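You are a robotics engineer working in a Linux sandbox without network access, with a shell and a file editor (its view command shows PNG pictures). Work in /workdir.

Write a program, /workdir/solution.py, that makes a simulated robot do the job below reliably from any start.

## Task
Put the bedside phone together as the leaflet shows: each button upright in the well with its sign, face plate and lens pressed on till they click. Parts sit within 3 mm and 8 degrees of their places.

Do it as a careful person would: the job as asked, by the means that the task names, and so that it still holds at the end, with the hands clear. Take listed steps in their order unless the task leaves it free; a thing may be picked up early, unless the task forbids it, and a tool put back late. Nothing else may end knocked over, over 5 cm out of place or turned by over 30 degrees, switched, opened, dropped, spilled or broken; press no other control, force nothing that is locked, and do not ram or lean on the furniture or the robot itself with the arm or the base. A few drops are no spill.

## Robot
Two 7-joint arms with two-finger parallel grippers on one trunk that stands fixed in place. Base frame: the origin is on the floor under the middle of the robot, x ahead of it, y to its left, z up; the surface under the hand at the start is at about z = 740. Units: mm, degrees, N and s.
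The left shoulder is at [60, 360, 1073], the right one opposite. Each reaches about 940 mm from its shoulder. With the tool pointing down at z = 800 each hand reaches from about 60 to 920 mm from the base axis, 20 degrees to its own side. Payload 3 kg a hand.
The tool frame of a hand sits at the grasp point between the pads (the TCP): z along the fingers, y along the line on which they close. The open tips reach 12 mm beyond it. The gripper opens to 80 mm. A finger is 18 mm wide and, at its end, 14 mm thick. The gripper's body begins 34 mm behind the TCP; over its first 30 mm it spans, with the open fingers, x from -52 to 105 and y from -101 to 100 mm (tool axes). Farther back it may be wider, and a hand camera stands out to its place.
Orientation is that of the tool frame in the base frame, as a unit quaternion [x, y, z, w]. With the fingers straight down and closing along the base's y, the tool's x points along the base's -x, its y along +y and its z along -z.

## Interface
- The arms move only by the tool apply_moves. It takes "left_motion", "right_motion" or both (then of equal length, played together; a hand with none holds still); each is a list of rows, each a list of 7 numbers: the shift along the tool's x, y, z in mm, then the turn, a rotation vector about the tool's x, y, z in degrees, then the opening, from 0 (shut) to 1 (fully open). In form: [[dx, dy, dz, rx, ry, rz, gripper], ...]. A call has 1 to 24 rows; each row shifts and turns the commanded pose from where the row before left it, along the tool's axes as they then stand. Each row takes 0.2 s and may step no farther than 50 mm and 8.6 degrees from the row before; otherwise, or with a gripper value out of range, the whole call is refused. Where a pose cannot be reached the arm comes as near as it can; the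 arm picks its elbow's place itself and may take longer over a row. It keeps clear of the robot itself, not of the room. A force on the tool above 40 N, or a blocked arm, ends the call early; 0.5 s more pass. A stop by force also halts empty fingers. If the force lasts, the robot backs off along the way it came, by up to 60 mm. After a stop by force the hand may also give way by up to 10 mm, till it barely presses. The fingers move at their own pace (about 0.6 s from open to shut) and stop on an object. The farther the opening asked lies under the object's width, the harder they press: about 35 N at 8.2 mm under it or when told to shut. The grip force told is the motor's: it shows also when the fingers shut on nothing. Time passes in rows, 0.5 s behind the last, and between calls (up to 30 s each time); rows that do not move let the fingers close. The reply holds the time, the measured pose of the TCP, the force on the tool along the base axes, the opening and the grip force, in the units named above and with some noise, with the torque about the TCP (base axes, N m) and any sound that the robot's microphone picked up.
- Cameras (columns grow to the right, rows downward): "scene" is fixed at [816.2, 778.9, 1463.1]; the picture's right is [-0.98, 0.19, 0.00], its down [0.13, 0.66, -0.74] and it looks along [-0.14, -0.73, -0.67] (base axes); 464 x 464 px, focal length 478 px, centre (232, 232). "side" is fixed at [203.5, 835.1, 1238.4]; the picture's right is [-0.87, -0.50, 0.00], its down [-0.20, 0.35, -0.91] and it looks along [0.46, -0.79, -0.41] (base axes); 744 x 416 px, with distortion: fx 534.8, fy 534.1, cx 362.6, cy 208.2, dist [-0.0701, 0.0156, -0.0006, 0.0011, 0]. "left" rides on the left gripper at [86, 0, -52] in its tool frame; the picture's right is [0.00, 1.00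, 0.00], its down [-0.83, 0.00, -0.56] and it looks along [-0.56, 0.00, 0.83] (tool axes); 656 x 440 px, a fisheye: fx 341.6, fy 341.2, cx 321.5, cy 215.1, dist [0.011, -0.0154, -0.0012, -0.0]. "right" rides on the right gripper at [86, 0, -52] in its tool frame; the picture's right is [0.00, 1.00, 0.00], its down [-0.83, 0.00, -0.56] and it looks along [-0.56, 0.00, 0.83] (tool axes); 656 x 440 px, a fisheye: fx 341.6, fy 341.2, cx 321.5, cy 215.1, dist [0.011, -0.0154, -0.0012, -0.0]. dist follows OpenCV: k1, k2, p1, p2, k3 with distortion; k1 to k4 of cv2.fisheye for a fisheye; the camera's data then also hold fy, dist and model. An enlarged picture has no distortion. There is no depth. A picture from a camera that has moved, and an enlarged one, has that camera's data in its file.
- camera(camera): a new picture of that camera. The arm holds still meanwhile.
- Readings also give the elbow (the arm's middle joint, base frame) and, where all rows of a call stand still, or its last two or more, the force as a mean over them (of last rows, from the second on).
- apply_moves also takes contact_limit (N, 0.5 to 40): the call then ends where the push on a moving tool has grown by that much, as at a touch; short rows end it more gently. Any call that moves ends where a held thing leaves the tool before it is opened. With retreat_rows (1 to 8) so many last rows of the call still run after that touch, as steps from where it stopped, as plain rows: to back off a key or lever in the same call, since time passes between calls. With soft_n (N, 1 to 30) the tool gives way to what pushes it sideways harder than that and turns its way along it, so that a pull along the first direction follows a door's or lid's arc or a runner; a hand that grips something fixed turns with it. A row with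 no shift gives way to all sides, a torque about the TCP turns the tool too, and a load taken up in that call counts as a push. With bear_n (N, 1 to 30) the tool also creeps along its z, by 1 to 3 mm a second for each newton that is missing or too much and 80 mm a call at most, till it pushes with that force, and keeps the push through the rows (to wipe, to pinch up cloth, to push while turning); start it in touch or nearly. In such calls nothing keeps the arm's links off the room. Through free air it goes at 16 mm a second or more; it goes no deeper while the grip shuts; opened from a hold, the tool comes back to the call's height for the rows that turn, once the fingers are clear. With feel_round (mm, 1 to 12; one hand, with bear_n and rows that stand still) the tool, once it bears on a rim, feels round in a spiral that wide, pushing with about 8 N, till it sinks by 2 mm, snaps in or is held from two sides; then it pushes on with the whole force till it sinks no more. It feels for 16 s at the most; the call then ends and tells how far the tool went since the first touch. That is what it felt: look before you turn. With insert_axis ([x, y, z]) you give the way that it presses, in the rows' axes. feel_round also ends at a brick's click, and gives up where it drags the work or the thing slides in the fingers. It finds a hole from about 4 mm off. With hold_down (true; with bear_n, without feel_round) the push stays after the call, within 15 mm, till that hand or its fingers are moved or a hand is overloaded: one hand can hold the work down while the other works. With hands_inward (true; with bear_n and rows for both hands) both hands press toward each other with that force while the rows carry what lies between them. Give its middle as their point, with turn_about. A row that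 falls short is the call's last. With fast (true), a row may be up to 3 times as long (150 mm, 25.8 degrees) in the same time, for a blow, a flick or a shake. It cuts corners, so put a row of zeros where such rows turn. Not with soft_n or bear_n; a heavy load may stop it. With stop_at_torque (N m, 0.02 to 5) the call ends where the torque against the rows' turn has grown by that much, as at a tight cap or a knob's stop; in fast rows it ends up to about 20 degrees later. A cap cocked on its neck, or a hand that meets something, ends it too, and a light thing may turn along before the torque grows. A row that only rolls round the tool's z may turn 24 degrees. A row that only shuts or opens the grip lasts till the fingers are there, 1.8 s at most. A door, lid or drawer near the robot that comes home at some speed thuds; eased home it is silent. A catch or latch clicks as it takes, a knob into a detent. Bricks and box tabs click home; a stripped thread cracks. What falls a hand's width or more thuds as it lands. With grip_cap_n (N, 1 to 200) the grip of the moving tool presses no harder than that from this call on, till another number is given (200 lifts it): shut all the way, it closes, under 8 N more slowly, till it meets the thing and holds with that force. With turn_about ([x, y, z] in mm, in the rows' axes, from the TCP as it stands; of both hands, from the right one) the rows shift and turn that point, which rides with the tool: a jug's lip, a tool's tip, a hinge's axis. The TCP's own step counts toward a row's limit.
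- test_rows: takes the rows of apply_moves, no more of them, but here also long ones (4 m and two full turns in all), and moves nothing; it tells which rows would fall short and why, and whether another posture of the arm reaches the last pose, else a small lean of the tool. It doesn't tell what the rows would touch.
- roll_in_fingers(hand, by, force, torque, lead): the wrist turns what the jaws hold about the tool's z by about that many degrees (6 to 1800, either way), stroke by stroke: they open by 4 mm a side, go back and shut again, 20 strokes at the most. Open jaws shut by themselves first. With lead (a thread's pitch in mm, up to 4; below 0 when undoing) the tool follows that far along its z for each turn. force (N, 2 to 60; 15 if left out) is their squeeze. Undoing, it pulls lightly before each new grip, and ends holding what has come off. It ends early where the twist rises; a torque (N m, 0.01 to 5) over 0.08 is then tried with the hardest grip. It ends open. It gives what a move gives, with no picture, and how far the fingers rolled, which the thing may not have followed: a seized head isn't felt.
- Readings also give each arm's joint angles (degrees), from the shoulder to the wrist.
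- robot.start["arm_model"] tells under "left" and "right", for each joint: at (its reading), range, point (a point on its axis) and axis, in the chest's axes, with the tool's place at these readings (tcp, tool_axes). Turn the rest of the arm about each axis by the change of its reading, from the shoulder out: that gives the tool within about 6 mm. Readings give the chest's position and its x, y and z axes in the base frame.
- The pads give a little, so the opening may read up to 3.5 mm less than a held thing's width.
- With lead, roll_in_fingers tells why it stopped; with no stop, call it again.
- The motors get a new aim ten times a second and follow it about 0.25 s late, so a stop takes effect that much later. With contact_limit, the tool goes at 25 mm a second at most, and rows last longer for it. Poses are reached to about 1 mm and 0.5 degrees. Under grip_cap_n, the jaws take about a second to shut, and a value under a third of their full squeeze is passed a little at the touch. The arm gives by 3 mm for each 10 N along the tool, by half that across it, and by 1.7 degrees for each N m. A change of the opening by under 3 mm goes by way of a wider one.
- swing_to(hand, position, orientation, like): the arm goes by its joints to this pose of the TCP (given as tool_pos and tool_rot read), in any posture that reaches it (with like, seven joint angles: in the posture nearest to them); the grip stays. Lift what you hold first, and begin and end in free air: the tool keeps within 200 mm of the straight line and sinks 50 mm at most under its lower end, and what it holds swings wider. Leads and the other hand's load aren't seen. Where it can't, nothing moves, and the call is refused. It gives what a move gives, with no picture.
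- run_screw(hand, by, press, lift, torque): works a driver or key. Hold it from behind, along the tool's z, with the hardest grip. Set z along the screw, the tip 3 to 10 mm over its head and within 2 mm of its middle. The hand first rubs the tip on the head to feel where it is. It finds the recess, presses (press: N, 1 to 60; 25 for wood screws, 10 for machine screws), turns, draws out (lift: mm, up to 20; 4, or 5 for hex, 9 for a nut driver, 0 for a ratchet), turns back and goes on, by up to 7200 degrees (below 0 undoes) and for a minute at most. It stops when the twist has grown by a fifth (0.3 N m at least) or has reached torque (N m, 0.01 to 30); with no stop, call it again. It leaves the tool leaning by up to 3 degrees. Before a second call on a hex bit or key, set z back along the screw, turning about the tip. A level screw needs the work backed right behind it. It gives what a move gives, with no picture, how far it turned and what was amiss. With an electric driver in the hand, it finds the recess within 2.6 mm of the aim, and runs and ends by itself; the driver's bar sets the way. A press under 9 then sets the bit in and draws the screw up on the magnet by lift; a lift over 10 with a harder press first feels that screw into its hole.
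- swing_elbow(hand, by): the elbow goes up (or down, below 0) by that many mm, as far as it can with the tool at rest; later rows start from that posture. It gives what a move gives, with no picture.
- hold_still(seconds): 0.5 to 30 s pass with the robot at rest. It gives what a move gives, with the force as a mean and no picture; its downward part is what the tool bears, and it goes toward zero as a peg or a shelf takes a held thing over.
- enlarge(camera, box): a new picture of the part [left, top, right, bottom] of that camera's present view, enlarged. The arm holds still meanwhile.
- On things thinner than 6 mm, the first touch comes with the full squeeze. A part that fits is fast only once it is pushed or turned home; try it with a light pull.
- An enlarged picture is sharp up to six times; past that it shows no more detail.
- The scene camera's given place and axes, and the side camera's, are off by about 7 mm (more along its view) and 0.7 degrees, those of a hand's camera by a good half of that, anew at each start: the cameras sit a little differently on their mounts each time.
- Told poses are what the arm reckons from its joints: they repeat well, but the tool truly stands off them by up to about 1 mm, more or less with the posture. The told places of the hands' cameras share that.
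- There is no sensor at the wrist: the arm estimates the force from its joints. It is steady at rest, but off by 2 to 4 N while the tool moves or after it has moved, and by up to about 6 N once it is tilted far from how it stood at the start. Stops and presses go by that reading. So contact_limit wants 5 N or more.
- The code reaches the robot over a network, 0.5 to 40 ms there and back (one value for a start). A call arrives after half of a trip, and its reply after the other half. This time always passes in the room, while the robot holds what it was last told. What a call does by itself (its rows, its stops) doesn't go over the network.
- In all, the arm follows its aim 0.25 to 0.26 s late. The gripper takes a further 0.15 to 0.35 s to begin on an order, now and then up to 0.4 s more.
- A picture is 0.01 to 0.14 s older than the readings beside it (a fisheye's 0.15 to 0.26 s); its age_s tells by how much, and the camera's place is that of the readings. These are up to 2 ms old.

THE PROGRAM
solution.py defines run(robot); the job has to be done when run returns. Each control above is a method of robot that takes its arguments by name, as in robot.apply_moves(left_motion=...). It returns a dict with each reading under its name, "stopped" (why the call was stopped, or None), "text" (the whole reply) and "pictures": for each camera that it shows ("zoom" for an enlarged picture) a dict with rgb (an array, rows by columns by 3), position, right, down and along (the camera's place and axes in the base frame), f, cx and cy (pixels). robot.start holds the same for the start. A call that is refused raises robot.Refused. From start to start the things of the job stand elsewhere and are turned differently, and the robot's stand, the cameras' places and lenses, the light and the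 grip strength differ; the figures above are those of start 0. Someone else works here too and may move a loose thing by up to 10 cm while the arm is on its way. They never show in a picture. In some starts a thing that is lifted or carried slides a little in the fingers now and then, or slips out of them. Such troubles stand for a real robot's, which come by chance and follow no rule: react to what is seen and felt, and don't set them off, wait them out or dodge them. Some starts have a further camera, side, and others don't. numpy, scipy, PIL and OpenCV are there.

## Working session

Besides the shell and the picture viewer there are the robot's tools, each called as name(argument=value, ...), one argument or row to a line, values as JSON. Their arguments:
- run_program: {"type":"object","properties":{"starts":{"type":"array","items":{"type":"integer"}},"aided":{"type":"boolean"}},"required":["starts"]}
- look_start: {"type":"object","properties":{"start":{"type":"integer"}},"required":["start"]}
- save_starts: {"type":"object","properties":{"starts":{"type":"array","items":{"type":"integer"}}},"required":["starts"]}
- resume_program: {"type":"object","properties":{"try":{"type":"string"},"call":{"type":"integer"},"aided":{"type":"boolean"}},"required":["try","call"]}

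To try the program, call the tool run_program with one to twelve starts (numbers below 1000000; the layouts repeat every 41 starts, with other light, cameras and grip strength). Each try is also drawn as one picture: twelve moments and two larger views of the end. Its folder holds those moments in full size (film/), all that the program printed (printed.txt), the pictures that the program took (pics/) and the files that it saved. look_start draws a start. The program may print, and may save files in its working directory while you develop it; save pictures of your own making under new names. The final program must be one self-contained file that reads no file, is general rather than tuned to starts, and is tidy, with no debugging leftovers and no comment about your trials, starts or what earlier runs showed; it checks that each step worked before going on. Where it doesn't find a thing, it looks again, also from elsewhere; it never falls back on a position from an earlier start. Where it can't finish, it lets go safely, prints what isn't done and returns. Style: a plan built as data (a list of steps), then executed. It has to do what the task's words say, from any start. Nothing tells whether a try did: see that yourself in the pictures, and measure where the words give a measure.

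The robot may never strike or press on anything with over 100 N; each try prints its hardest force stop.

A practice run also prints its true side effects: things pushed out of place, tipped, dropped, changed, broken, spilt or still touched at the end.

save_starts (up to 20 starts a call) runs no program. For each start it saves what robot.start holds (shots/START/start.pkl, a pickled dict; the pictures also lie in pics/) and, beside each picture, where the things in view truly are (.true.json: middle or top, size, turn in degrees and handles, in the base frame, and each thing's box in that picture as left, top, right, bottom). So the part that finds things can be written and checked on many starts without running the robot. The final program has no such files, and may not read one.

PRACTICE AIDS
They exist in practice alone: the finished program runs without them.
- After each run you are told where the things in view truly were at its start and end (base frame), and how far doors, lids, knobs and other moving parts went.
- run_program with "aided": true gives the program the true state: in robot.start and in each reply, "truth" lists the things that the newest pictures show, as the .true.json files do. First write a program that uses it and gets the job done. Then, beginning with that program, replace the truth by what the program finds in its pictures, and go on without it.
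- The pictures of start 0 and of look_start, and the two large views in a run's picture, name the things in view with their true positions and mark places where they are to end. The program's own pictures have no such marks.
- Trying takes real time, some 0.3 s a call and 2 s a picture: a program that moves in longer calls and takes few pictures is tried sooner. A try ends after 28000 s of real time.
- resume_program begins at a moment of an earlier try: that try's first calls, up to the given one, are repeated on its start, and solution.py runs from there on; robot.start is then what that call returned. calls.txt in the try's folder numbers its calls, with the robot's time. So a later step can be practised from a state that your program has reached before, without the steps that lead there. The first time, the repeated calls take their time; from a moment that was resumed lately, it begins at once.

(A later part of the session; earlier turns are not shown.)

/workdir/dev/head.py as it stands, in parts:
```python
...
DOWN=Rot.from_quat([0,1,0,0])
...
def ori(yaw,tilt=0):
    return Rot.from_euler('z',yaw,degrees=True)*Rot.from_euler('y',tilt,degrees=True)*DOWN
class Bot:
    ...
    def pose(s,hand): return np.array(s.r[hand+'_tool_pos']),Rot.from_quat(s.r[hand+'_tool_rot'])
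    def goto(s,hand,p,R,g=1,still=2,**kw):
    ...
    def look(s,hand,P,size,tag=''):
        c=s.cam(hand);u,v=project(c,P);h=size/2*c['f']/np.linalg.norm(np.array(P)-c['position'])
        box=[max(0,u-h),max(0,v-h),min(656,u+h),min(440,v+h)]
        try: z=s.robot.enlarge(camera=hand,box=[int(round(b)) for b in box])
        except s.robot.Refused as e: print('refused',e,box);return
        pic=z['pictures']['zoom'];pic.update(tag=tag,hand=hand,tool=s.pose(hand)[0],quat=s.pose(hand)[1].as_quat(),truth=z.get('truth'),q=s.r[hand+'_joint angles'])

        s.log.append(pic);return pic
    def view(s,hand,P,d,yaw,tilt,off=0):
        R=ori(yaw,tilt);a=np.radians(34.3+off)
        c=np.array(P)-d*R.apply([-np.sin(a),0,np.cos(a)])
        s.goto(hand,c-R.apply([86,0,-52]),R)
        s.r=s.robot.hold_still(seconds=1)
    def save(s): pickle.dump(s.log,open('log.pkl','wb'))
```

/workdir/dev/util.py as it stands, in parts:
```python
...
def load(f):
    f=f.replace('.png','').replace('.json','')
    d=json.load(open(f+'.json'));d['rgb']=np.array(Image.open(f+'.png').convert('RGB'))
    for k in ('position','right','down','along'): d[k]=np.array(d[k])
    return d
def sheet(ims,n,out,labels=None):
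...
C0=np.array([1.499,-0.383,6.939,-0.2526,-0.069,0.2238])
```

View /workdir/pics/a.png

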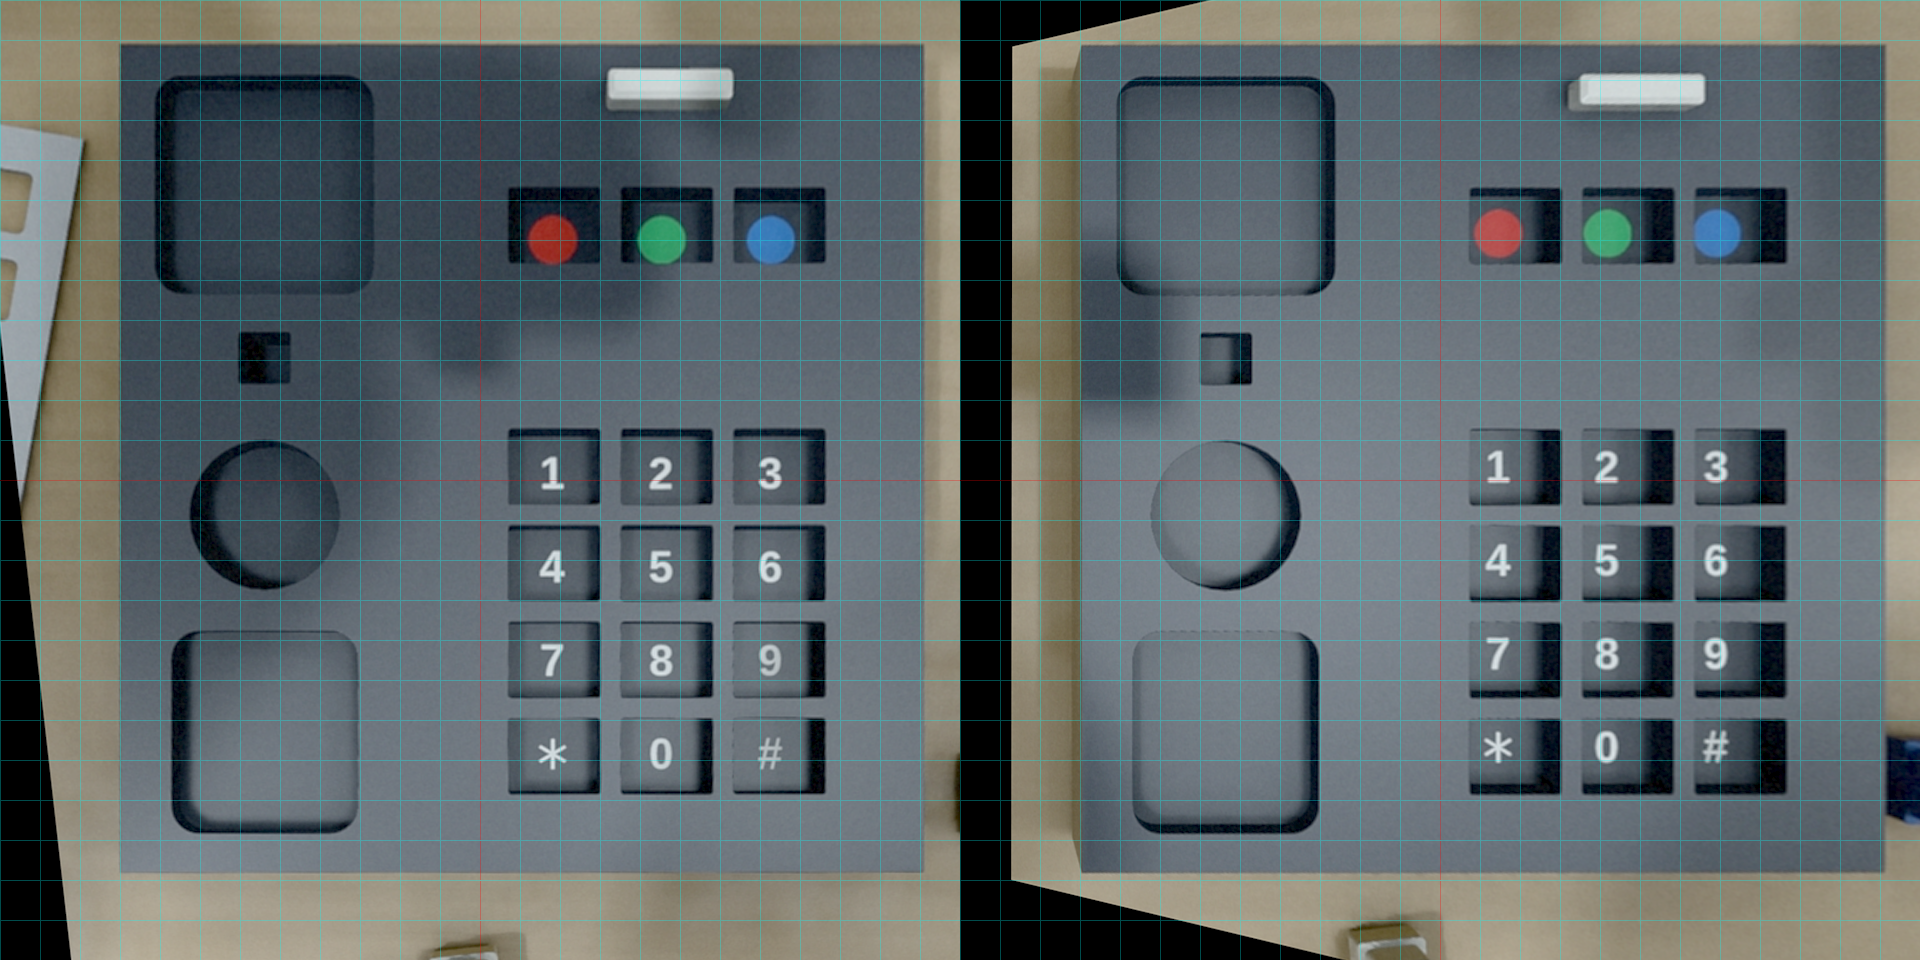

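```bash
cd /workdir; cat dev/head.py - > solution.py <<'E'
import time
def run(robot):
    b=Bot(robot);h='right'
    T={t['name']:t for t in robot.start['truth']}
    b.goto('left',[450,400,1000],ori(0))
    b.goto(h,[700,30,830],ori(0),g=.3)
    p0,R0=b.pose(h);c=np.zeros(3)
    def step(d,n=1,still=1,rv=(0,0,0),**kw):
        nonlocal c
        c=c+np.array(d)*n
        b.r=robot.apply_moves(right_motion=[list(DOWN.inv().apply(d))+list(DOWN.inv().apply(rv))+[.3]]*n+[[0]*6+[.3]]*still,**kw)
        p,R=b.pose(h);print(d,n,rv,'err',(p-p0-c).round(1),(R*R0.inv()).as_rotvec(degrees=True).round(2),b.r[h+'_wrist_force'],b.r['clock'])
    step([0,0,0]);step([0,0,0],5)
    for a in range(3):
        for d in (.2,.2,.2,.5,-.2,-.2,-.2,-.5):
            step([d*(a==k) for k in range(3)])
    for k in range(5): step([0,0,-1],2)
    step([0,0,5],2);step([0,0,-1],10,contact_limit=8);step([0,0,0],5)
    step([0,-30,0],5);step([0,30,0],5);step([0,0,0],5);step([-30,0,0],5);step([30,0,0],5)
    for k in range(3): step([0,0,0],rv=(0,0,.3))
    print(b.r['text'])
    for name in 'one two three four five seven eight nine star zero hash'.split()+['red service','green service','blue service']:
        P=np.array(T[name+' button']['centre'])+[0,0,5]
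        b.view(h,P,170,0,0,-18);b.look(h,P,55,name)
    b.save()
E
```

```text
(no output)
```

run_program(
  starts=[0],
  aided=true,
)

```text
start 0: the program ran to its end; ended at 104 s after 86 calls; force stops 0; side effects: none; picture: runs/006_start0/film.png
truly, at the start (base frame, mm): one button middle [533.0, -102.0, 751.0], turned -67.0 degrees; two button middle [688.0, -279.0, 751.0], turned 92.0 degrees; three button middle [542.0, -260.0, 751.0], turned 153.0 degrees; four button middle [654.0, -120.0, 751.0], turned -21.0 degrees; five button middle [592.0, -255.0, 751.0], turned -161.0 degrees; six button middle [504.0, 183.0, 751.0], turned 59.0 degrees; seven button middle [586.0, 85.0, 751.0], turned -174.0 degrees; eight button middle [740.0, -202.0, 751.0], turned 138.0 degrees; nine button middle [698.0, -98.0, 751.0], turned -163.0 degrees; star button middle [786.0, -157.0, 751.0], turned -157.0 degrees; zero button middle [538.0, 34.0, 751.0], turned -31.0 degrees; hash button middle [762.0, -312.0, 751.0], turned 141.0 degrees; red service button middle [592.0, -131.0, 751.0], turned -26.0 degrees; green service button middle [557.0, -23.0, 751.0], turned -146.0 degrees; blue service button middle [639.0, -60.0, 751.0], turned 0.0 degrees; hook plunger middle [537.0, 124.0, 752.0], turned 47.0 degrees
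truly, at the end (base frame, mm): one button middle [533.0, -102.0, 751.0], turned -67.0 degrees; two button middle [688.0, -279.0, 751.0], turned 92.0 degrees; three button middle [542.0, -260.0, 751.0], turned 153.0 degrees; four button middle [654.0, -120.0, 751.0], turned -21.0 degrees; five button middle [592.0, -255.0, 751.0], turned -161.0 degrees; six button middle [504.0, 183.0, 751.0], turned 59.0 degrees; seven button middle [586.0, 85.0, 751.0], turned -174.0 degrees; eight button middle [740.0, -202.0, 751.0], turned 138.0 degrees; nine button middle [698.0, -98.0, 751.0], turned -163.0 degrees; star button middle [786.0, -157.0, 751.0], turned -157.0 degrees; zero button middle [538.0, 34.0, 751.0], turned -31.0 degrees; hash button middle [762.0, -312.0, 751.0], turned 141.0 degrees; red service button middle [592.0, -131.0, 751.0], turned -26.0 degrees; green service button middle [557.0, -23.0, 751.0], turned -146.0 degrees; blue service button middle [639.0, -60.0, 751.0], turned 0.0 degrees; hook plunger middle [537.0, 124.0, 752.0], turned 47.0 degrees
_tool_rot: [-0.005, 1.0, 0.0, -0.001]
right_wrist_force: [0.1, -0.2, -1.9]
right_wrist_torque: [0.01, 0.0, -0.05]
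right_opening: 24.5
right_finger_force: 0.1
right_joint angles: [25.6, 54.6, 8.3, 72.4, -8.3, 53.7, 34.7]
right_elbow: [330.0, -217.9, 1190.0]
right joints allow a turn about the tool's z of: [100.0, -260.0]
chest position: [-0.0, -0.1, 1072.9]
chest axes: [[1.0, 0.0, 0.0], [0.0, 1.0, 0.0], [0.0, 0.0, 1.0]]
goto right [ 571.3 -102.   867.2] err [ 1.1 -1.1 -0.2] [ 0.   -0.34  0.23] None [15.3, 22.0, 11.3, 122.6, -7.5, 35.7, 31.5] [0.6, 0.4, -1.7] 79.7 55.0
goto right [ 726.3 -279.   867.2] err [-0.3 -0.3 -0.5] [ 0.11  0.34 -0.11] None [1.0, 35.7, 6.6, 98.5, -5.1, 46.3, 10.0] [2.0, -0.1, -1.0] 79.7 58.7
goto right [ 580.3 -260.   867.2] err [-0.2 -0.2 -0.8] [ 0.23 -0.11 -0.11] None [2.3, 16.2, 8.2, 131.7, -4.0, 32.2, 13.8] [1.8, -0.3, -1.1] 79.7 62.0
goto right [ 692.3 -120.   867.2] err [-0.5  1.  -0.6] [-0.23  0.    0.34] None [13.3, 36.6, 8.7, 97.2, -7.5, 46.8, 25.1] [1.6, -0.4, -2.6] 79.7 65.5
goto right [ 630.3 -255.   867.2] err [-0.3 -0.3  0.2] [-0.34 -0.23 -0.11] None [3.1, 22.6, 7.3, 121.1, -5.3, 36.5, 14.3] [1.3, -0.3, 1.2] 79.7 68.8
goto right [624.3  85.  867.2] err [0.2 0.6 1.6] [ 0.11 -0.11 -0.34] None [30.0, 43.9, 10.5, 84.5, -9.2, 52.4, 43.6] [1.4, -0.5, -1.6] 79.7 73.1
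goto right [ 778.3 -202.   867.2] err [ 0.9 -0.3 -1.8] [0.23 0.   0.23] None [5.8, 47.5, 8.7, 78.3, -7.6, 54.8, 16.0] [1.2, 0.3, -1.7] 79.7 77.4
goto right [736.3 -98.  867.2] err [ 0.1  0.2 -0.5] [-0.23  0.11  0.11] None [14.0, 45.3, 9.4, 81.9, -8.4, 53.6, 25.5] [0.0, -0.1, -0.6] 79.7 80.5
goto right [ 824.3 -157.   867.2] err [-0.4 -0.4  0.3] [-0.11  0.   -0.23] None [10.8, 61.8, 7.8, 51.8, -7.6, 66.8, 17.8] [-0.8, 0.1, -1.0] 79.7 83.6
goto right [576.3  34.  867.2] err [0.1 0.1 0.9] [0.   0.23 0.23] None [26.6, 32.7, 11.6, 104.3, -8.8, 44.0, 42.7] [0.7, -2.2, -0.2] 79.7 87.7
goto right [ 800.3 -312.   867.2] err [-1.9 -1.2  0.5] [ 0.11 -0.23 -0.11] None [-1.5, 47.8, 7.0, 77.2, -6.2, 55.2, 6.9] [1.3, 0.0, -1.4] 79.7 92.4
goto right [ 630.3 -131.   867.2] err [ 0.8  0.4 -0.4] [ 0.   -0.23 -0.23] None [12.0, 27.7, 10.2, 113.0, -7.4, 39.8, 26.9] [1.3, 1.2, -0.4] 79.7 96.3
goto right [595.3 -23.  867.2] err [-0.4  0.1  0.2] [-0.34  0.34  0.23] None [21.2, 30.4, 11.7, 108.2, -8.8, 42.7, 37.7] [0.1, -1.2, -1.2] 79.7 99.4
goto right [677.3 -60.  867.2] err [ 0.1 -0.7 -0.9] [ 0.34 -0.11 -0.23] None [17.1, 38.3, 10.1, 94.7, -8.1, 47.6, 30.7] [-0.6, -0.2, -1.1] 79.7 102.5
```

```bash
cd /workdir; head -45 runs/006_start0/printed.txt | sed 's/(0, 0, 0)//'; python3 -c "
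import sys;sys.path.insert(0,'dev')
from util import *
L=pickle.load(open('runs/006_start0/log.pkl','rb'))
g=lambda p:255*(p['rgb'][::-1,::-1]/255.)**0.8
sheet([cv2.resize(g(p),(300,300),interpolation=cv2.INTER_AREA) for p in L],5,'pics/a.png')
"
```

```text
goto left [ 450.  400. 1000.] err [-0.7  0.1 -0.4] [0. 0. 0.] None [6.6, -22.2, -12.7, 152.7, -6.3, 49.1, -1.0] [-1.2, 0.2, 1.5] 80.0 2.4
goto right [700.  30. 830.] err [-0.1  0.   0.8] [0.   0.11 0.11] None [24.6, 53.6, 9.6, 72.6, -9.4, 54.6, 35.7] [0.2, -1.5, -1.4] 24.5 5.5
[0, 0, 0] 1  err [ 0.2 -0.3 -0.4] [0. 0. 0.] [0.8, 0.0, -1.2] 6.4
[0, 0, 0] 5  err [ 0.2 -0.3 -0.5] [0. 0. 0.] [0.7, -0.5, -1.2] 8.2
[0.2, 0.0, 0.0] 1  err [ 0.  -0.3 -0.4] [0. 0. 0.] [0.5, -0.4, -1.0] 9.1
[0.2, 0.0, 0.0] 1  err [-0.2 -0.3 -0.4] [0. 0. 0.] [0.1, -0.5, -1.0] 10.0
[0.2, 0.0, 0.0] 1  err [-0.1  0.9 -0.5] [0. 0. 0.] [1.1, -1.2, -0.8] 10.9
[0.5, 0.0, 0.0] 1  err [ 0.3  0.4 -0.4] [0. 0. 0.] [1.7, -0.3, 0.0] 11.9
[-0.2, -0.0, -0.0] 1  err [ 0.5  0.5 -0.3] [0. 0. 0.] [1.5, -0.1, 0.2] 12.8
[-0.2, -0.0, -0.0] 1  err [ 0.7  0.5 -0.3] [0. 0. 0.] [1.8, -0.3, 0.2] 13.7
[-0.2, -0.0, -0.0] 1  err [-0.1  0.4 -0.3] [0. 0. 0.] [1.7, -0.5, 0.8] 14.7
[-0.5, -0.0, -0.0] 1  err [ 0.4  0.4 -0.5] [0. 0. 0.] [1.9, -0.4, 1.1] 15.6
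[0.0, 0.2, 0.0] 1  err [ 0.4  0.1 -0.4] [0. 0. 0.] [1.7, -0.5, 1.2] 16.5
[0.0, 0.2, 0.0] 1  err [ 0.4 -0.  -0.4] [0. 0. 0.] [1.9, -0.3, 0.7] 17.4
[0.0, 0.2, 0.0] 1  err [ 0.4 -0.3 -0.4] [0. 0. 0.] [1.8, -0.1, 1.2] 18.4
[0.0, 0.5, 0.0] 1  err [ 0.6  0.4 -0.6] [0. 0. 0.] [2.0, -0.1, 0.7] 19.3
[-0.0, -0.2, -0.0] 1  err [ 0.7  0.5 -0.5] [0. 0. 0.] [2.4, -0.2, 0.4] 20.2
[-0.0, -0.2, -0.0] 1  err [ 0.7  0.7 -0.6] [0. 0. 0.] [2.2, -0.3, 0.5] 21.2
[-0.0, -0.2, -0.0] 1  err [ 0.4  0.1 -0.3] [0. 0. 0.] [2.9, -0.4, -0.2] 22.1
[-0.0, -0.5, -0.0] 1  err [ 0.4  0.6 -0.4] [0. 0. 0.] [3.0, -0.2, -0.5] 23.0
[0.0, 0.0, 0.2] 1  err [ 0.4  0.6 -0.6] [0. 0. 0.] [3.2, -0.2, -0.6] 23.9
[0.0, 0.0, 0.2] 1  err [ 0.4  0.6 -0.8] [0. 0. 0.] [2.7, 0.0, -0.5] 24.9
[0.0, 0.0, 0.2] 1  err [0.3 0.4 0. ] [0. 0. 0.] [2.9, 0.5, -0.8] 25.8
[0.0, 0.0, 0.5] 1  err [ 0.3  0.4 -0.6] [0. 0. 0.] [2.8, 0.8, -0.7] 26.7
[-0.0, -0.0, -0.2] 1  err [ 0.3  0.4 -0.4] [0. 0. 0.] [2.7, 0.7, -0.7] 27.6
[-0.0, -0.0, -0.2] 1  err [ 0.3  0.4 -0.2] [0. 0. 0.] [2.9, 0.9, -0.7] 28.6
[-0.0, -0.0, -0.2] 1  err [ 0.3  0.4 -0. ] [0. 0. 0.] [2.5, 0.9, -0.6] 29.5
[-0.0, -0.0, -0.5] 1  err [ 0.5  0.5 -0.6] [0. 0. 0.] [2.6, 1.6, -1.0] 30.4
[0, 0, -1] 2  err [ 0.7  0.4 -0.7] [0. 0. 0.] [2.5, 0.8, -0.1] 31.6
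[0, 0, -1] 2  err [0.5 0.3 0.2] [0. 0. 0.] [2.0, 0.6, -0.6] 32.7
[0, 0, -1] 2  err [0.6 0.3 0.2] [0. 0. 0.] [2.0, 0.0, -0.5] 33.8
[0, 0, -1] 2  err [ 0.6  0.3 -0.4] [0. 0. 0.] [1.4, -0.7, -0.3] 35.0
[0, 0, -1] 2  err [ 0.8  0.6 -0.5] [0. 0. 0.] [1.7, -0.3, 0.7] 36.1
[0, 0, 5] 2  err [ 0.6  0.2 -0.7] [0. 0. 0.] [0.2, -1.1, -1.1] 37.2
[0, 0, -1] 10  err [-0.1  0.6 -0.2] [0. 0. 0.] [0.0, -0.4, -0.9] 39.9
[0, 0, 0] 5  err [-0.1  0.6 -0.2] [0. 0. 0.] [0.0, 0.0, -0.7] 41.7
[0, -30, 0] 5  err [ 0.3 -0.5 -0.3] [ 0.11  0.   -0.  ] [1.1, -0.3, -1.2] 43.4
[0, 30, 0] 5  err [0.1 0.8 0.1] [0. 0. 0.] [0.3, -1.3, -1.3] 45.1
[0, 0, 0] 5  err [0.2 0.3 0.2] [0. 0. 0.] [0.7, -0.9, -1.3] 46.8
[-30, 0, 0] 5  err [ 0.5  0.1 -0.1] [0. 0. 0.] [1.9, -0.8, -1.5] 48.6
[30, 0, 0] 5  err [ 0.   0.2 -0.4] [-0.    0.11  0.  ] [0.6, -0.5, -1.5] 50.3
[0, 0, 0] 1 (0, 0, 0.3) err [-0.1  0.2 -0.5] [0. 0. 0.] [0.8, -0.6, -1.5] 51.2
[0, 0, 0] 1 (0, 0, 0.3) err [ 0.   0.2 -0.4] [ 0.   -0.    0.46] [0.2, -0.2, -2.1] 52.2
[0, 0, 0] 1 (0, 0, 0.3) err [-0.1  0.2 -0.4] [ 0.   -0.    0.46] [0.1, -0.2, -1.9] 53.1
clock: 53.1
```

View /workdir/pics/a.png

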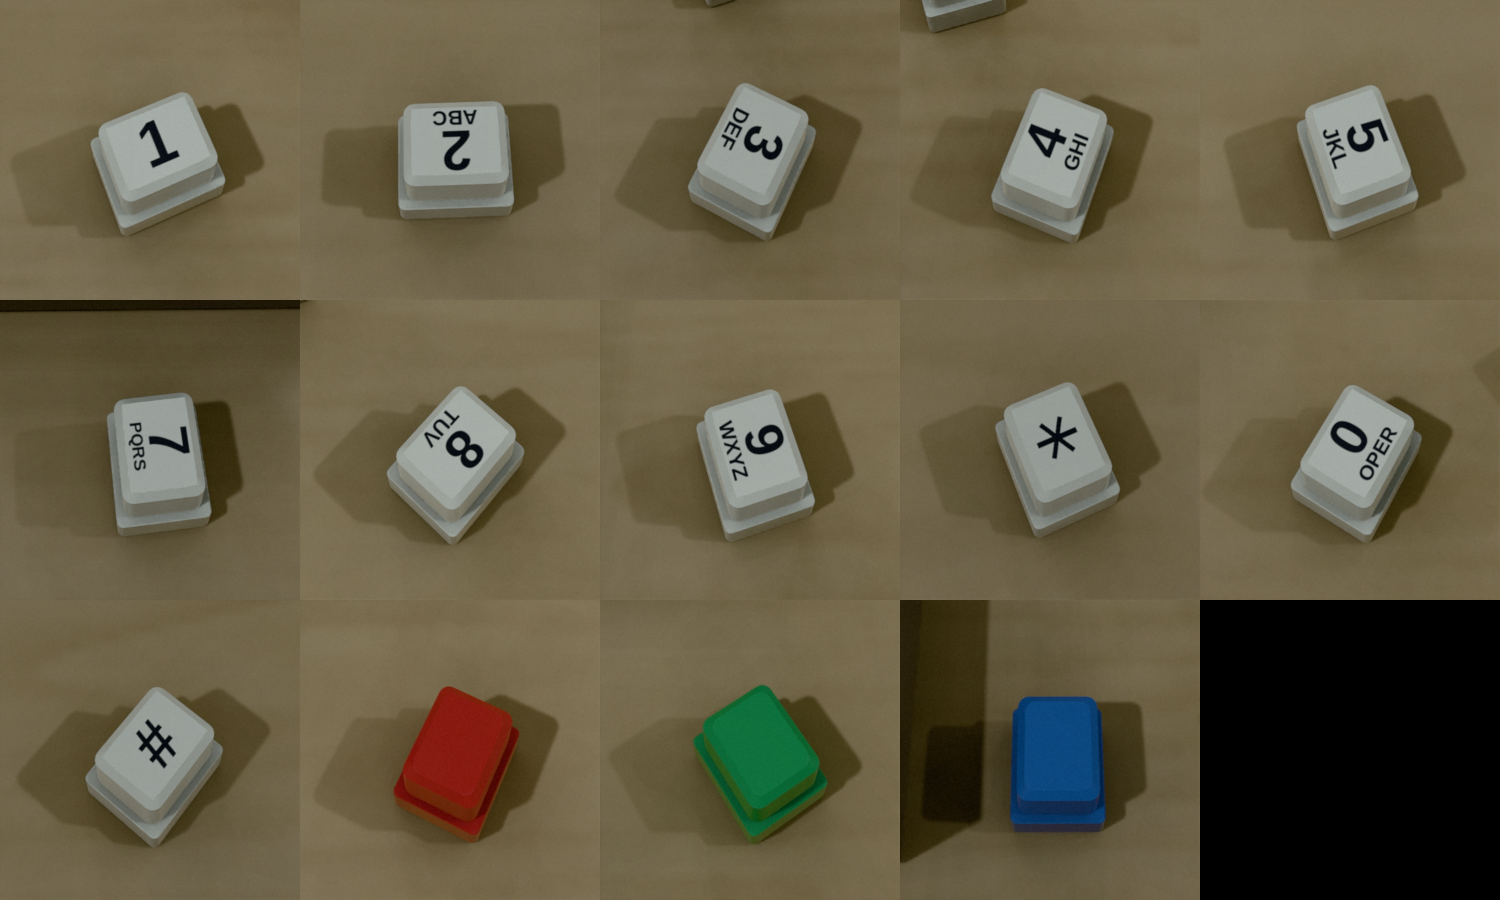

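```bash
cd /workdir; mkdir -p src; cat > src/10_geometry.py <<'E'
# ---------------------------------------------------------------- geometry

def frame(position=(0, 0, 0), yaw=0.0, pitch=0.0, roll=0.0):
    """A 4 x 4 pose from a position and turns (degrees) about z, the new y and the new x."""
    pose = np.eye(4)
    pose[:3, :3] = Rotation.from_euler("ZYX", [yaw, pitch, roll], degrees=True).as_matrix()
    pose[:3, 3] = position
    return pose


def nudge(step):
    """A pose from a shift (mm) and a rotation vector (degrees)."""
    pose = np.eye(4)
    pose[:3, :3] = cv2.Rodrigues(np.radians(np.asarray(step[3:6], float)))[0]
    pose[:3, 3] = step[:3]
    return pose


def step_of(pose):
    """The shift and rotation vector of a pose."""
    return np.r_[pose[:3, 3], Rotation.from_matrix(pose[:3, :3]).as_rotvec(degrees=True)]


def shifted(pose, x=0.0, y=0.0, z=0.0):
    """The pose moved along the axes of the robot's base."""
    moved = pose.copy()
    moved[:3, 3] += (x, y, z)
    return moved


def at_height(pose, z):
    return shifted(pose, z=z - pose[2, 3])


def carry(pose, points):
    return np.asarray(points, float) @ pose[:3, :3].T + pose[:3, 3]


def heading(pose):
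    return np.degrees(np.arctan2(pose[1, 0], pose[0, 0]))


def lean(pose):
    return np.degrees(np.arccos(np.clip(pose[2, 2], -1, 1)))


def wrap(angle, period=360.0):
    return (angle + period / 2) % period - period / 2


def unit(vectors):
    return vectors / (norm(vectors, axis=-1, keepdims=True) + 1e-12)


def ring(length, width, radius, z, x=0.0, y=0.0):
    """The corners of a level rectangle with rounded corners, anticlockwise."""
    pieces = 0 if radius == 0 else 2 if radius < 3 else 8
    corners = []
    for quarter, (sx, sy) in enumerate(((1, 1), (-1, 1), (-1, -1), (1, -1))):
        for angle in np.radians(90 * quarter + np.linspace(0, 90, pieces + 1)):
            corners.append((x + sx * (length / 2 - radius) + radius * np.cos(angle),
                            y + sy * (width / 2 - radius) + radius * np.sin(angle), z))
    corners = np.array(corners)
    return corners[norm(corners - np.roll(corners, 1, 0), axis=1) > 1e-6]


class Solid:
    """A convex body: rings of equally many corners, stacked from the bottom up."""

    def __init__(self, *rings):
        self.rings = np.array(rings)
        along = np.roll(self.rings, -1, 1) - self.rings
        self.sides = unit(np.cross(along[:-1], np.diff(self.rings, axis=0)))
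        self.normals = np.vstack([self.sides.reshape(-1, 3), -UP, UP])
        anchors = np.vstack([self.rings[:-1].reshape(-1, 3), self.rings[0, 0], self.rings[-1, 0]])
        self.offsets = (self.normals * anchors).sum(1)

    def edges(self):
        """Each edge as its two ends and the normals of its two faces."""
        levels, count = self.rings.shape[:2]
        faces = np.concatenate([[[-UP] * count], self.sides, [[UP] * count]])
        for level, k in itertools.product(range(levels), range(count)):
            corner = self.rings[level, k]
            yield corner, self.rings[level, (k + 1) % count], faces[level, k], faces[level + 1, k]
            if level + 1 < levels:
                yield corner, self.rings[level + 1, k], self.sides[level, k - 1], self.sides[level, k]

    def distance(self, points):
        return (points @ self.normals.T - self.offsets).max(-1)

    def hides(self, points, eye, margin):
        """Which points the body, grown by the margin, hides from the eye."""
        room = self.offsets + margin - points @ self.normals.T
        rate = (eye - points) @ self.normals.T
        crossing = room / np.where(np.abs(rate) < 1e-9, 1e-9, rate)
        enters = np.where(rate <= -1e-9, crossing, 0).max(1).clip(0)
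        leaves = np.where(rate > -1e-9, crossing, 1).min(1).clip(None, 1)
        return enters < leaves


def block(length, width, radius, bottom, top, bevel=0.0, x=0.0, y=0.0):
    """An upright prism with rounded corners and a bevelled top."""
    rings = [ring(length, width, radius, bottom, x, y), ring(length, width, radius, top - bevel, x, y)]
    if bevel:
        shrink = (1 - 2 * bevel / length, 1 - 2 * bevel / width, 0)
        rings.append((rings[0] - (x, y, 0)) * shrink + (x, y, top))
    return Solid(*rings)


class Shape:
    """Solids and the rims of openings, with points spread along all their edges."""

    def __init__(self, solids, rims=(), spacing=1.0):
        self.solids, self.spacing = solids, spacing
        self.corners = np.vstack([solid.rings.reshape(-1, 3) for solid in solids])
        self.middle = (self.corners.min(0) + self.corners.max(0)) / 2
        self.size = np.ptp(self.corners, axis=0)
        edges = [edge for solid in solids for edge in solid.edges()]
        edges += [(a, b, UP, -UP) for rim in rims for a, b in zip(rim, np.roll(rim, -1, 0))]
        rows = []
        for a, b, one, other in edges:
            count = max(1, round(norm(b - a) / spacing))
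            rows += [(a + (b - a) * (k + 0.5) / count, unit(b - a), one, other) for k in range(count)]
        self.points, self.tangents, self.one_face, self.other_face = np.transpose(rows, (1, 0, 2))
        self.sharp = (self.one_face * self.other_face).sum(1) < np.where(np.abs(self.tangents[:, 2]) < 0.1, 0.8, 0.3)

    def distance(self, pose, points):
        local = carry(inv(pose), points)
        return np.min([solid.distance(local) for solid in self.solids], axis=0)

    def hides(self, pose, points, eye, margin):
        back = inv(pose)
        points, eye = carry(back, points), carry(back, eye)
        return np.any([solid.hides(points, eye, margin) for solid in self.solids], axis=0)

    def outline(self, pose, view, screens=()):
        """Points and directions, in the shape's own frame, of the edges that a view shows."""
        sight = carry(inv(pose), view.eye) - self.points
        one, other = (sight * self.one_face).sum(1) > 0, (sight * self.other_face).sum(1) > 0
        index = np.flatnonzero((one != other) | (one & self.sharp))
        index = index[view.shows(carry(pose, self.points[index]))]
        for shape, place, margin in [(self, pose, -0.03), *screens]:
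            index = index[~shape.hides(place, carry(pose, self.points[index]), view.eye, margin)]
        return self.points[index], self.tangents[index]


E
cat > src/00_head.py <<'E'
"""Puts the bedside phone together as its leaflet shows."""

import itertools
from dataclasses import dataclass, field

import cv2
import numpy as np
from numpy.linalg import inv, norm
from scipy import ndimage
from scipy.optimize import least_squares
from scipy.spatial.transform import Rotation

UP = np.array([0.0, 0.0, 1.0])


E
cat > src/30_views.py <<'E'
# ---------------------------------------------------------------- pictures

class View:
    """A hand camera's picture, with the pose of the camera corrected for its mount."""

    def __init__(self, picture, mount=np.eye(4)):
        self.rgb = np.asarray(picture["rgb"], np.float32)
        self.focal = np.array([picture["f"], picture.get("fy", picture["f"])], float)
        self.centre = np.array([picture["cx"], picture["cy"]], float)
        self.fisheye = picture["dist"] if picture.get("model") == "fisheye" else None
        axes = np.column_stack([picture["right"], picture["down"], picture["along"]])
        self.told = frame(picture["position"])
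        self.told[:3, :3] = Rotation.from_matrix(axes).as_matrix()
        self.tones = cv2.GaussianBlur(16 * np.sqrt(self.rgb + 8), (0, 0), 1.0)
        self.set_mount(mount)

    def set_mount(self, mount):
        self.pose = self.told @ mount
        self.eye = self.pose[:3, 3]

    def project(self, points):
        local = (np.asarray(points, float) - self.eye) @ self.pose[:3, :3]
        if self.fisheye is None:
            return local[..., :2] / np.maximum(local[..., 2:], 1e-3) * self.focal + self.centre
        radius = norm(local[..., :2], axis=-1, keepdims=True) + 1e-9
        angle = np.minimum(np.arctan2(radius, local[..., 2:]), 1.5)
        bent = angle * np.polyval([*self.fisheye[::-1], 1], angle ** 2)
        return local[..., :2] / radius * bent * self.focal + self.centre

    def shows(self, points, border=4):
        pixels = self.project(points)
        return ((pixels > border) & (pixels < np.array(self.rgb.shape[1::-1]) - 1 - border)).all(-1)

    def slide(self, point, z):
        """The point moved along its line of sight to a height."""
        return self.eye + (point - self.eye) * (z - self.eye[2]) / (point[2] - self.eye[2])

    def colours(self, points):
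        return sample(self.rgb, self.project(points))


def sample(image, pixels):
    """The image at a table of pixel positions."""
    pixels = np.asarray(pixels, np.float32)
    table = pixels.reshape(len(pixels), -1, 2)
    values = cv2.remap(image, table, None, cv2.INTER_LINEAR, borderMode=cv2.BORDER_REPLICATE)
    return values.reshape(pixels.shape[:-1] + image.shape[2:])


def grid(length, width, pitch, z=0.0):
    """Points of a level rectangle, laid out as seen from above with x upward."""
    xs, ys = (pitch * ((round(side / pitch) - 1) / 2 - np.arange(round(side / pitch))) for side in (length, width))
    return np.stack(np.broadcast_arrays(xs[:, None], ys[None, :], z), -1)


class EdgeScan:
    """How strongly a picture changes across each expected edge, within a reach (mm) to both sides."""

    def __init__(self, view, shape, pose, reach, screens=()):
        self.view = view
        self.points, tangents = shape.outline(pose, view, screens)
        self.count = len(self.points)
        if not self.count:
            return
        world = carry(pose, self.points)
        self.pixels = view.project(world)
        along = view.project(world + tangents @ pose[:3, :3].T) - self.pixels
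        self.across = unit(along[:, ::-1] * (1, -1))
        self.scale = np.median(view.focal[0] / norm(world - view.eye, axis=1))
        pitch = max(0.75, reach * self.scale / 30)
        steps = int(np.ceil(reach * self.scale / pitch)) + 3
        offsets = np.arange(-steps, steps + 1) * pitch
        lines = self.pixels[:, None] + offsets[None, :, None] * self.across[:, None]
        tones = np.mean([sample(view.tones, lines + side * shape.spacing * along[:, None])
                         for side in np.linspace(-0.45, 0.45, 7)], axis=0)
        slope = norm(ndimage.gaussian_filter1d(tones, 1.0, axis=1, order=1), axis=2)
        grain = max(np.percentile(slope, 30), 0.1)
        before, here, after = slope[:, :-2], slope[:, 1:-1], slope[:, 2:]
        crest = (here >= before) & (here > after)
        fine = np.where(crest, (before - after) / (2 * (before - 2 * here + after) - 1e-9), 0)
        self.offsets = (offsets[1:-1] + fine * pitch) / self.scale
        self.strength = crest * here ** 2 / (here ** 2 + min(4 * grain, 4.0) ** 2)
        self.strength *= (here / (ndimage.maximum_filter1d(here, 9, axis=1) + 1e-9)) ** 2

    def shift(self, pose):
        """How far (mm) a pose puts each point across its edge."""
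        return ((self.view.project(carry(pose, self.points)) - self.pixels) * self.across).sum(1) / self.scale

    def match(self, pose, blur):
        """For each point: the offset of the picture's edge near it, and the trust in that."""
        blur = max(blur, 0.7 / self.scale)
        weights = self.strength * np.exp(-0.5 * ((self.offsets - self.shift(pose)[:, None]) / blur) ** 2)
        favour = weights ** 2 + 1e-12
        return (favour * self.offsets).sum(1) / favour.sum(1), weights.max(1)


FLAT = (50, 50, 0, 0, 0, 50)


def fit(views, shape, pose, freedom=FLAT, reach=2.0, screens=(), expected=None):
    """Moves a shape onto its edges in the views. Returns the pose and the share of edges that were met.

    freedom: how far it may plausibly be from the expected pose, along (mm) and about (degrees) its own axes.
    """
    freedom = np.array(freedom, float)
    free = np.flatnonzero(freedom)
    pivot, back = frame(shape.middle), frame(-shape.middle)
    home = inv((pose if expected is None else expected) @ pivot)
    probes = [pivot @ nudge(0.01 * np.eye(6)[axis]) @ back for axis in free]
    for span, blurs in ((2 * reach, np.geomspace(reach / 2, 0.25, 9)), (1.0, (0.25, 0.2, 0.15, 0.12))):
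        scans = [scan for scan in (EdgeScan(view, shape, pose, span, screens) for view in views) if scan.count]
        if sum(scan.count for scan in scans) < 10:
            return pose, 0.0
        for blur in blurs:
            normal = np.diag(freedom[free] ** -2)
            pull = -normal @ step_of(home @ pose @ pivot)[free]
            for scan in scans:
                now = scan.shift(pose)
                target, trust = scan.match(pose, blur)
                slopes = np.column_stack([(scan.shift(pose @ probe) - now) / 0.01 for probe in probes])
                weighted = slopes.T * trust / (2 * blur) ** 2
                normal, pull = normal + weighted @ slopes, pull + weighted @ (target - now)
            step = np.zeros(6)
            step[free] = np.linalg.solve(normal, pull)
            pose = pose @ pivot @ nudge(step) @ back
    return pose, np.concatenate([scan.match(pose, 0.25)[1] for scan in scans]).mean()


E
cat > dev/lib.py <<'E'
import sys,glob,pickle,json,os
sys.path.insert(0,'/workdir/dev')
from util import sheet,load,C0
for f in sorted(glob.glob('/workdir/src/*.py')): exec(compile(open(f).read(),f,'exec'))
np.set_printoptions(suppress=True,linewidth=170,precision=2)
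def draw(view,items,screens=(),gam=.55,flip=True,up=1):
    im=(255*(view.rgb/255.)**gam).astype(np.uint8)
    if up>1: im=cv2.resize(im,None,fx=up,fy=up,interpolation=cv2.INTER_CUBIC)
    for k,(shape,pose) in enumerate(items):
        p,_=shape.outline(pose,view,screens)
        for u,v in (view.project(carry(pose,p))+.5)*up-.5: cv2.circle(im,(int(u*16),int(v*16)),12,[(255,0,255),(0,255,0),(255,255,0)][k%3],-1,cv2.LINE_AA,4)
    return im[::-1,::-1] if flip else im
def show(p): return np.r_[p[:3,3],Rotation.from_matrix(p[:3,:3]).as_euler('ZYX',degrees=True)].round(2)
E
cat > dev/measure.py <<'E'
from lib import *
L=pickle.load(open('runs/004_start0/log.pkl','rb'))
V=[View(p,nudge(C0)) for p in L]
def measure(name,views,make,par,pose,blurs=(1.2,1,.8,.6,.4,.3,.2,.15,.12,.12)):
    keys=list(par);x=np.array([par[k] for k in keys],float);x00=x.copy()
    pose,q=fit(views,make(*x),pose,reach=4);print(name,'init',show(pose),q)
    offs=np.zeros((len(views),3))
    for blur in blurs:
        sh=make(*x);D=[]
        for k in range(len(x)):
            for e in (1e-4,-1e-4):
                y=x.copy();y[k]+=e;s2=make(*y)
                if s2.points.shape==sh.points.shape: break
            D.append((s2.points-sh.points)/e if s2.points.shape==sh.points.shape else 0*sh.points)
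        D=np.array(D);from scipy.spatial import cKDTree;tree=cKDTree(sh.points)
        S=[]
        for v,o in zip(views,offs):
            sc=EdgeScan(v,sh,shifted(pose,*o),max(1,3*blur));t,w=sc.match(shifted(pose,*o),blur);S.append((sc,t,np.sqrt(w),tree.query(sc.points)[1]))
        n=len(x)
        def res(z):
            out=[]
            for j,(sc,t,w,idx) in enumerate(S):
                sc.points=sh.points[idx]+np.tensordot(z[:n],D[:,idx],1)
                out.append((sc.shift(shifted(pose@nudge([z[n],z[n+1],z[n+2],0,0,z[n+3]]),*(offs[j]+z[n+4+3*j:n+7+3*j])))-t)*w)
            return np.concatenate(out+[(offs.ravel()+z[n+4:])*2,(x+z[:n]-x00)*.1,[(pose[2,3]+z[n+2]-round(pose[2,3]/4)*4)*.3]])
        s=least_squares(res,np.zeros(n+4+offs.size),method='lm',max_nfev=3*(n+5+offs.size));z=s.x
        x=x+z[:n];pose=pose@nudge([z[n],z[n+1],z[n+2],0,0,z[n+3]]);offs+=z[n+4:].reshape(-1,3)
    print(name,show(pose),{k:round(float(v),2) for k,v in zip(keys,x)},'rms',s.fun.std().round(3),'offs',np.abs(offs).max().round(2))
    return [draw(v,[(make(*x),shifted(pose,*o))]) for v,o in zip(views,offs)]
if __name__=='__main__':
    ims=[]
    ims+=measure('button',V[27:30],lambda a,b,r,h,c,d,r2,H,bv:Shape([block(a,b,r,0,h),block(c,d,r2,h,H,bv)]),dict(a=18,b=22,r=1.2,h=8,c=15,d=19,r2=2,H=22,bv=1.3),frame([504,183,740],149))[1:]
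    ims+=measure('plunger',V[24:27],lambda a,r,H,bv:Shape([block(a,a,r,0,H,bv)]),dict(a=12,r=1.5,H=25,bv=1.2),frame([537,124,740],47))[1:2]
    ims+=measure('sounder',V[21:24],lambda a,H,bv:Shape([block(a,a,a/2,0,H,bv)]),dict(a=36,H=20,bv=1),frame([584,222,740],0))[1:2]
    ims+=measure('lens',V[18:21],lambda a,b,H:Shape([block(a,b,0,0,H)]),dict(a=14.2,b=38.2,H=12.2),frame([585,355,740],-18))[1:2]
    def plate(L,W,t,x0,x1,a,b,r,bx,bl,bw,bh,bv,px,py):
        return Shape([block(L,W,0,0,t),block(bl,bw,1.5,t,bh,bv,x=bx)],[ring(a,b,r,t,x,y) for x in [x1]+[x0-px*k for k in range(4)] for y in(-py,0,py)],2)
    ims+=measure('plate',V[12:15],plate,dict(L=170,W=100,t=2.5,x0=6,x1=66,a=16.5,b=20.5,r=2.5,bx=36,bl=12,bw=88,bh=16,bv=1,px=24,py=28),frame([741.8,252.1,740],170.1))[1:]
    def base(L,W,ky,kx,sx,px,py,a,b,cy,ex,ea,eb,er,mx,ma,mb,hx,ha,ox,oa,lx,la,lb,lh):
        return Shape([block(L,W,0,-28,0),block(la,lb,1,0,lh,.7,x=lx,y=ky)],[ring(a,b,1,0,x,ky+y) for x in [sx]+[kx-px*k for k in range(4)] for y in(-py,0,py)]+[ring(ea,eb,er,0,ex,cy),ring(ma,mb,er,0,mx,cy),ring(ha,ha,1,0,hx,cy),ring(oa,oa,oa/2,0,ox,cy)],2)
    ims+=measure('base',V[0:12],base,dict(L=206.5,W=200.5,ky=-36,kx=-2,sx=58,px=24,py=28,a=18.8,b=22.8,cy=64.2,ex=68.2,ea=54.5,eb=54.5,er=8,mx=-68.2,ma=50.5,mb=46.5,hx=25,ha=13,ox=-14,oa=37.2,lx=90.5,la=7,lb=30,lh=6),frame([725.4,69.4,768],0),(.6,.4,.3,.2,.15,.12))[2:5:2]
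    sheet(ims,3,'pics/a.png')
E
time python3 dev/measure.py
```

```text
button init [504.18 181.67 740.   149.07   0.     0.  ] 0.6395883044948952
button [504.23 181.72 740.52 149.09   0.     0.  ] {'a': 18.09, 'b': 22.12, 'r': 1.23, 'h': 8.23, 'c': 15.16, 'd': 19.14, 'r2': 2.04, 'H': 20.88, 'bv': 1.42} rms 0.055 offs 0.16
plunger init [537.48 123.06 740.    47.85   0.     0.  ] 0.6368531440794023
plunger [537.5  123.06 740.32  46.68   0.     0.  ] {'a': 12.12, 'r': 1.33, 'H': 23.93, 'bv': 1.22} rms 0.037 offs 0.12
sounder init [586.29 222.76 740.     9.07   0.     0.  ] 0.5979463024574969
sounder [586.4  222.58 740.63   9.11   0.     0.  ] {'a': 36.23, 'H': 18.67, 'bv': 1.01} rms 0.046 offs 0.12
lens init [584.93 355.93 740.   -17.72   0.     0.  ] 0.47528111349502256
lens [585.38 355.72 739.12 -17.72   0.     0.  ] {'a': 14.82, 'b': 37.9, 'H': 11.79} rms 0.055 offs 0.14
plate init [740.93 252.43 740.   170.12   0.     0.  ] 0.434513625601397
plate [741.93 252.14 739.31 170.13   0.     0.  ] {'L': 170.49, 'W': 100.48, 't': 3.14, 'x0': 7.15, 'x1': 67.27, 'a': 16.93, 'b': 20.9, 'r': 2.11, 'bx': 37.13, 'bl': 12.35, 'bw': 88.49, 'bh': 17.45, 'bv': 0.0, 'px': 24.08, 'py': 28.09} rms 0.077 offs 0.33
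base init [725.43  69.42 768.     0.01   0.     0.  ] 0.5135812219320782
base [725.38  69.6  768.85   0.01   0.     0.  ] {'L': 206.8, 'W': 200.7, 'ky': -36.14, 'kx': -2.07, 'sx': 58.21, 'px': 24.06, 'py': 28.08, 'a': 19.07, 'b': 23.03, 'cy': 64.23, 'ex': 68.25, 'ea': 54.63, 'eb': 54.64, 'er': 7.23, 'mx': -68.23, 'ma': 50.68, 'mb': 46.63, 'hx': 25.11, 'ha': 12.87, 'ox': -14.07, 'oa': 37.52, 'lx': 90.74, 'la': 7.54, 'lb': 30.24, 'lh': 6.35} rms 0.086 offs 0.49
real	0m17.768s
user	0m18.778s
sys	0m0.360s
```

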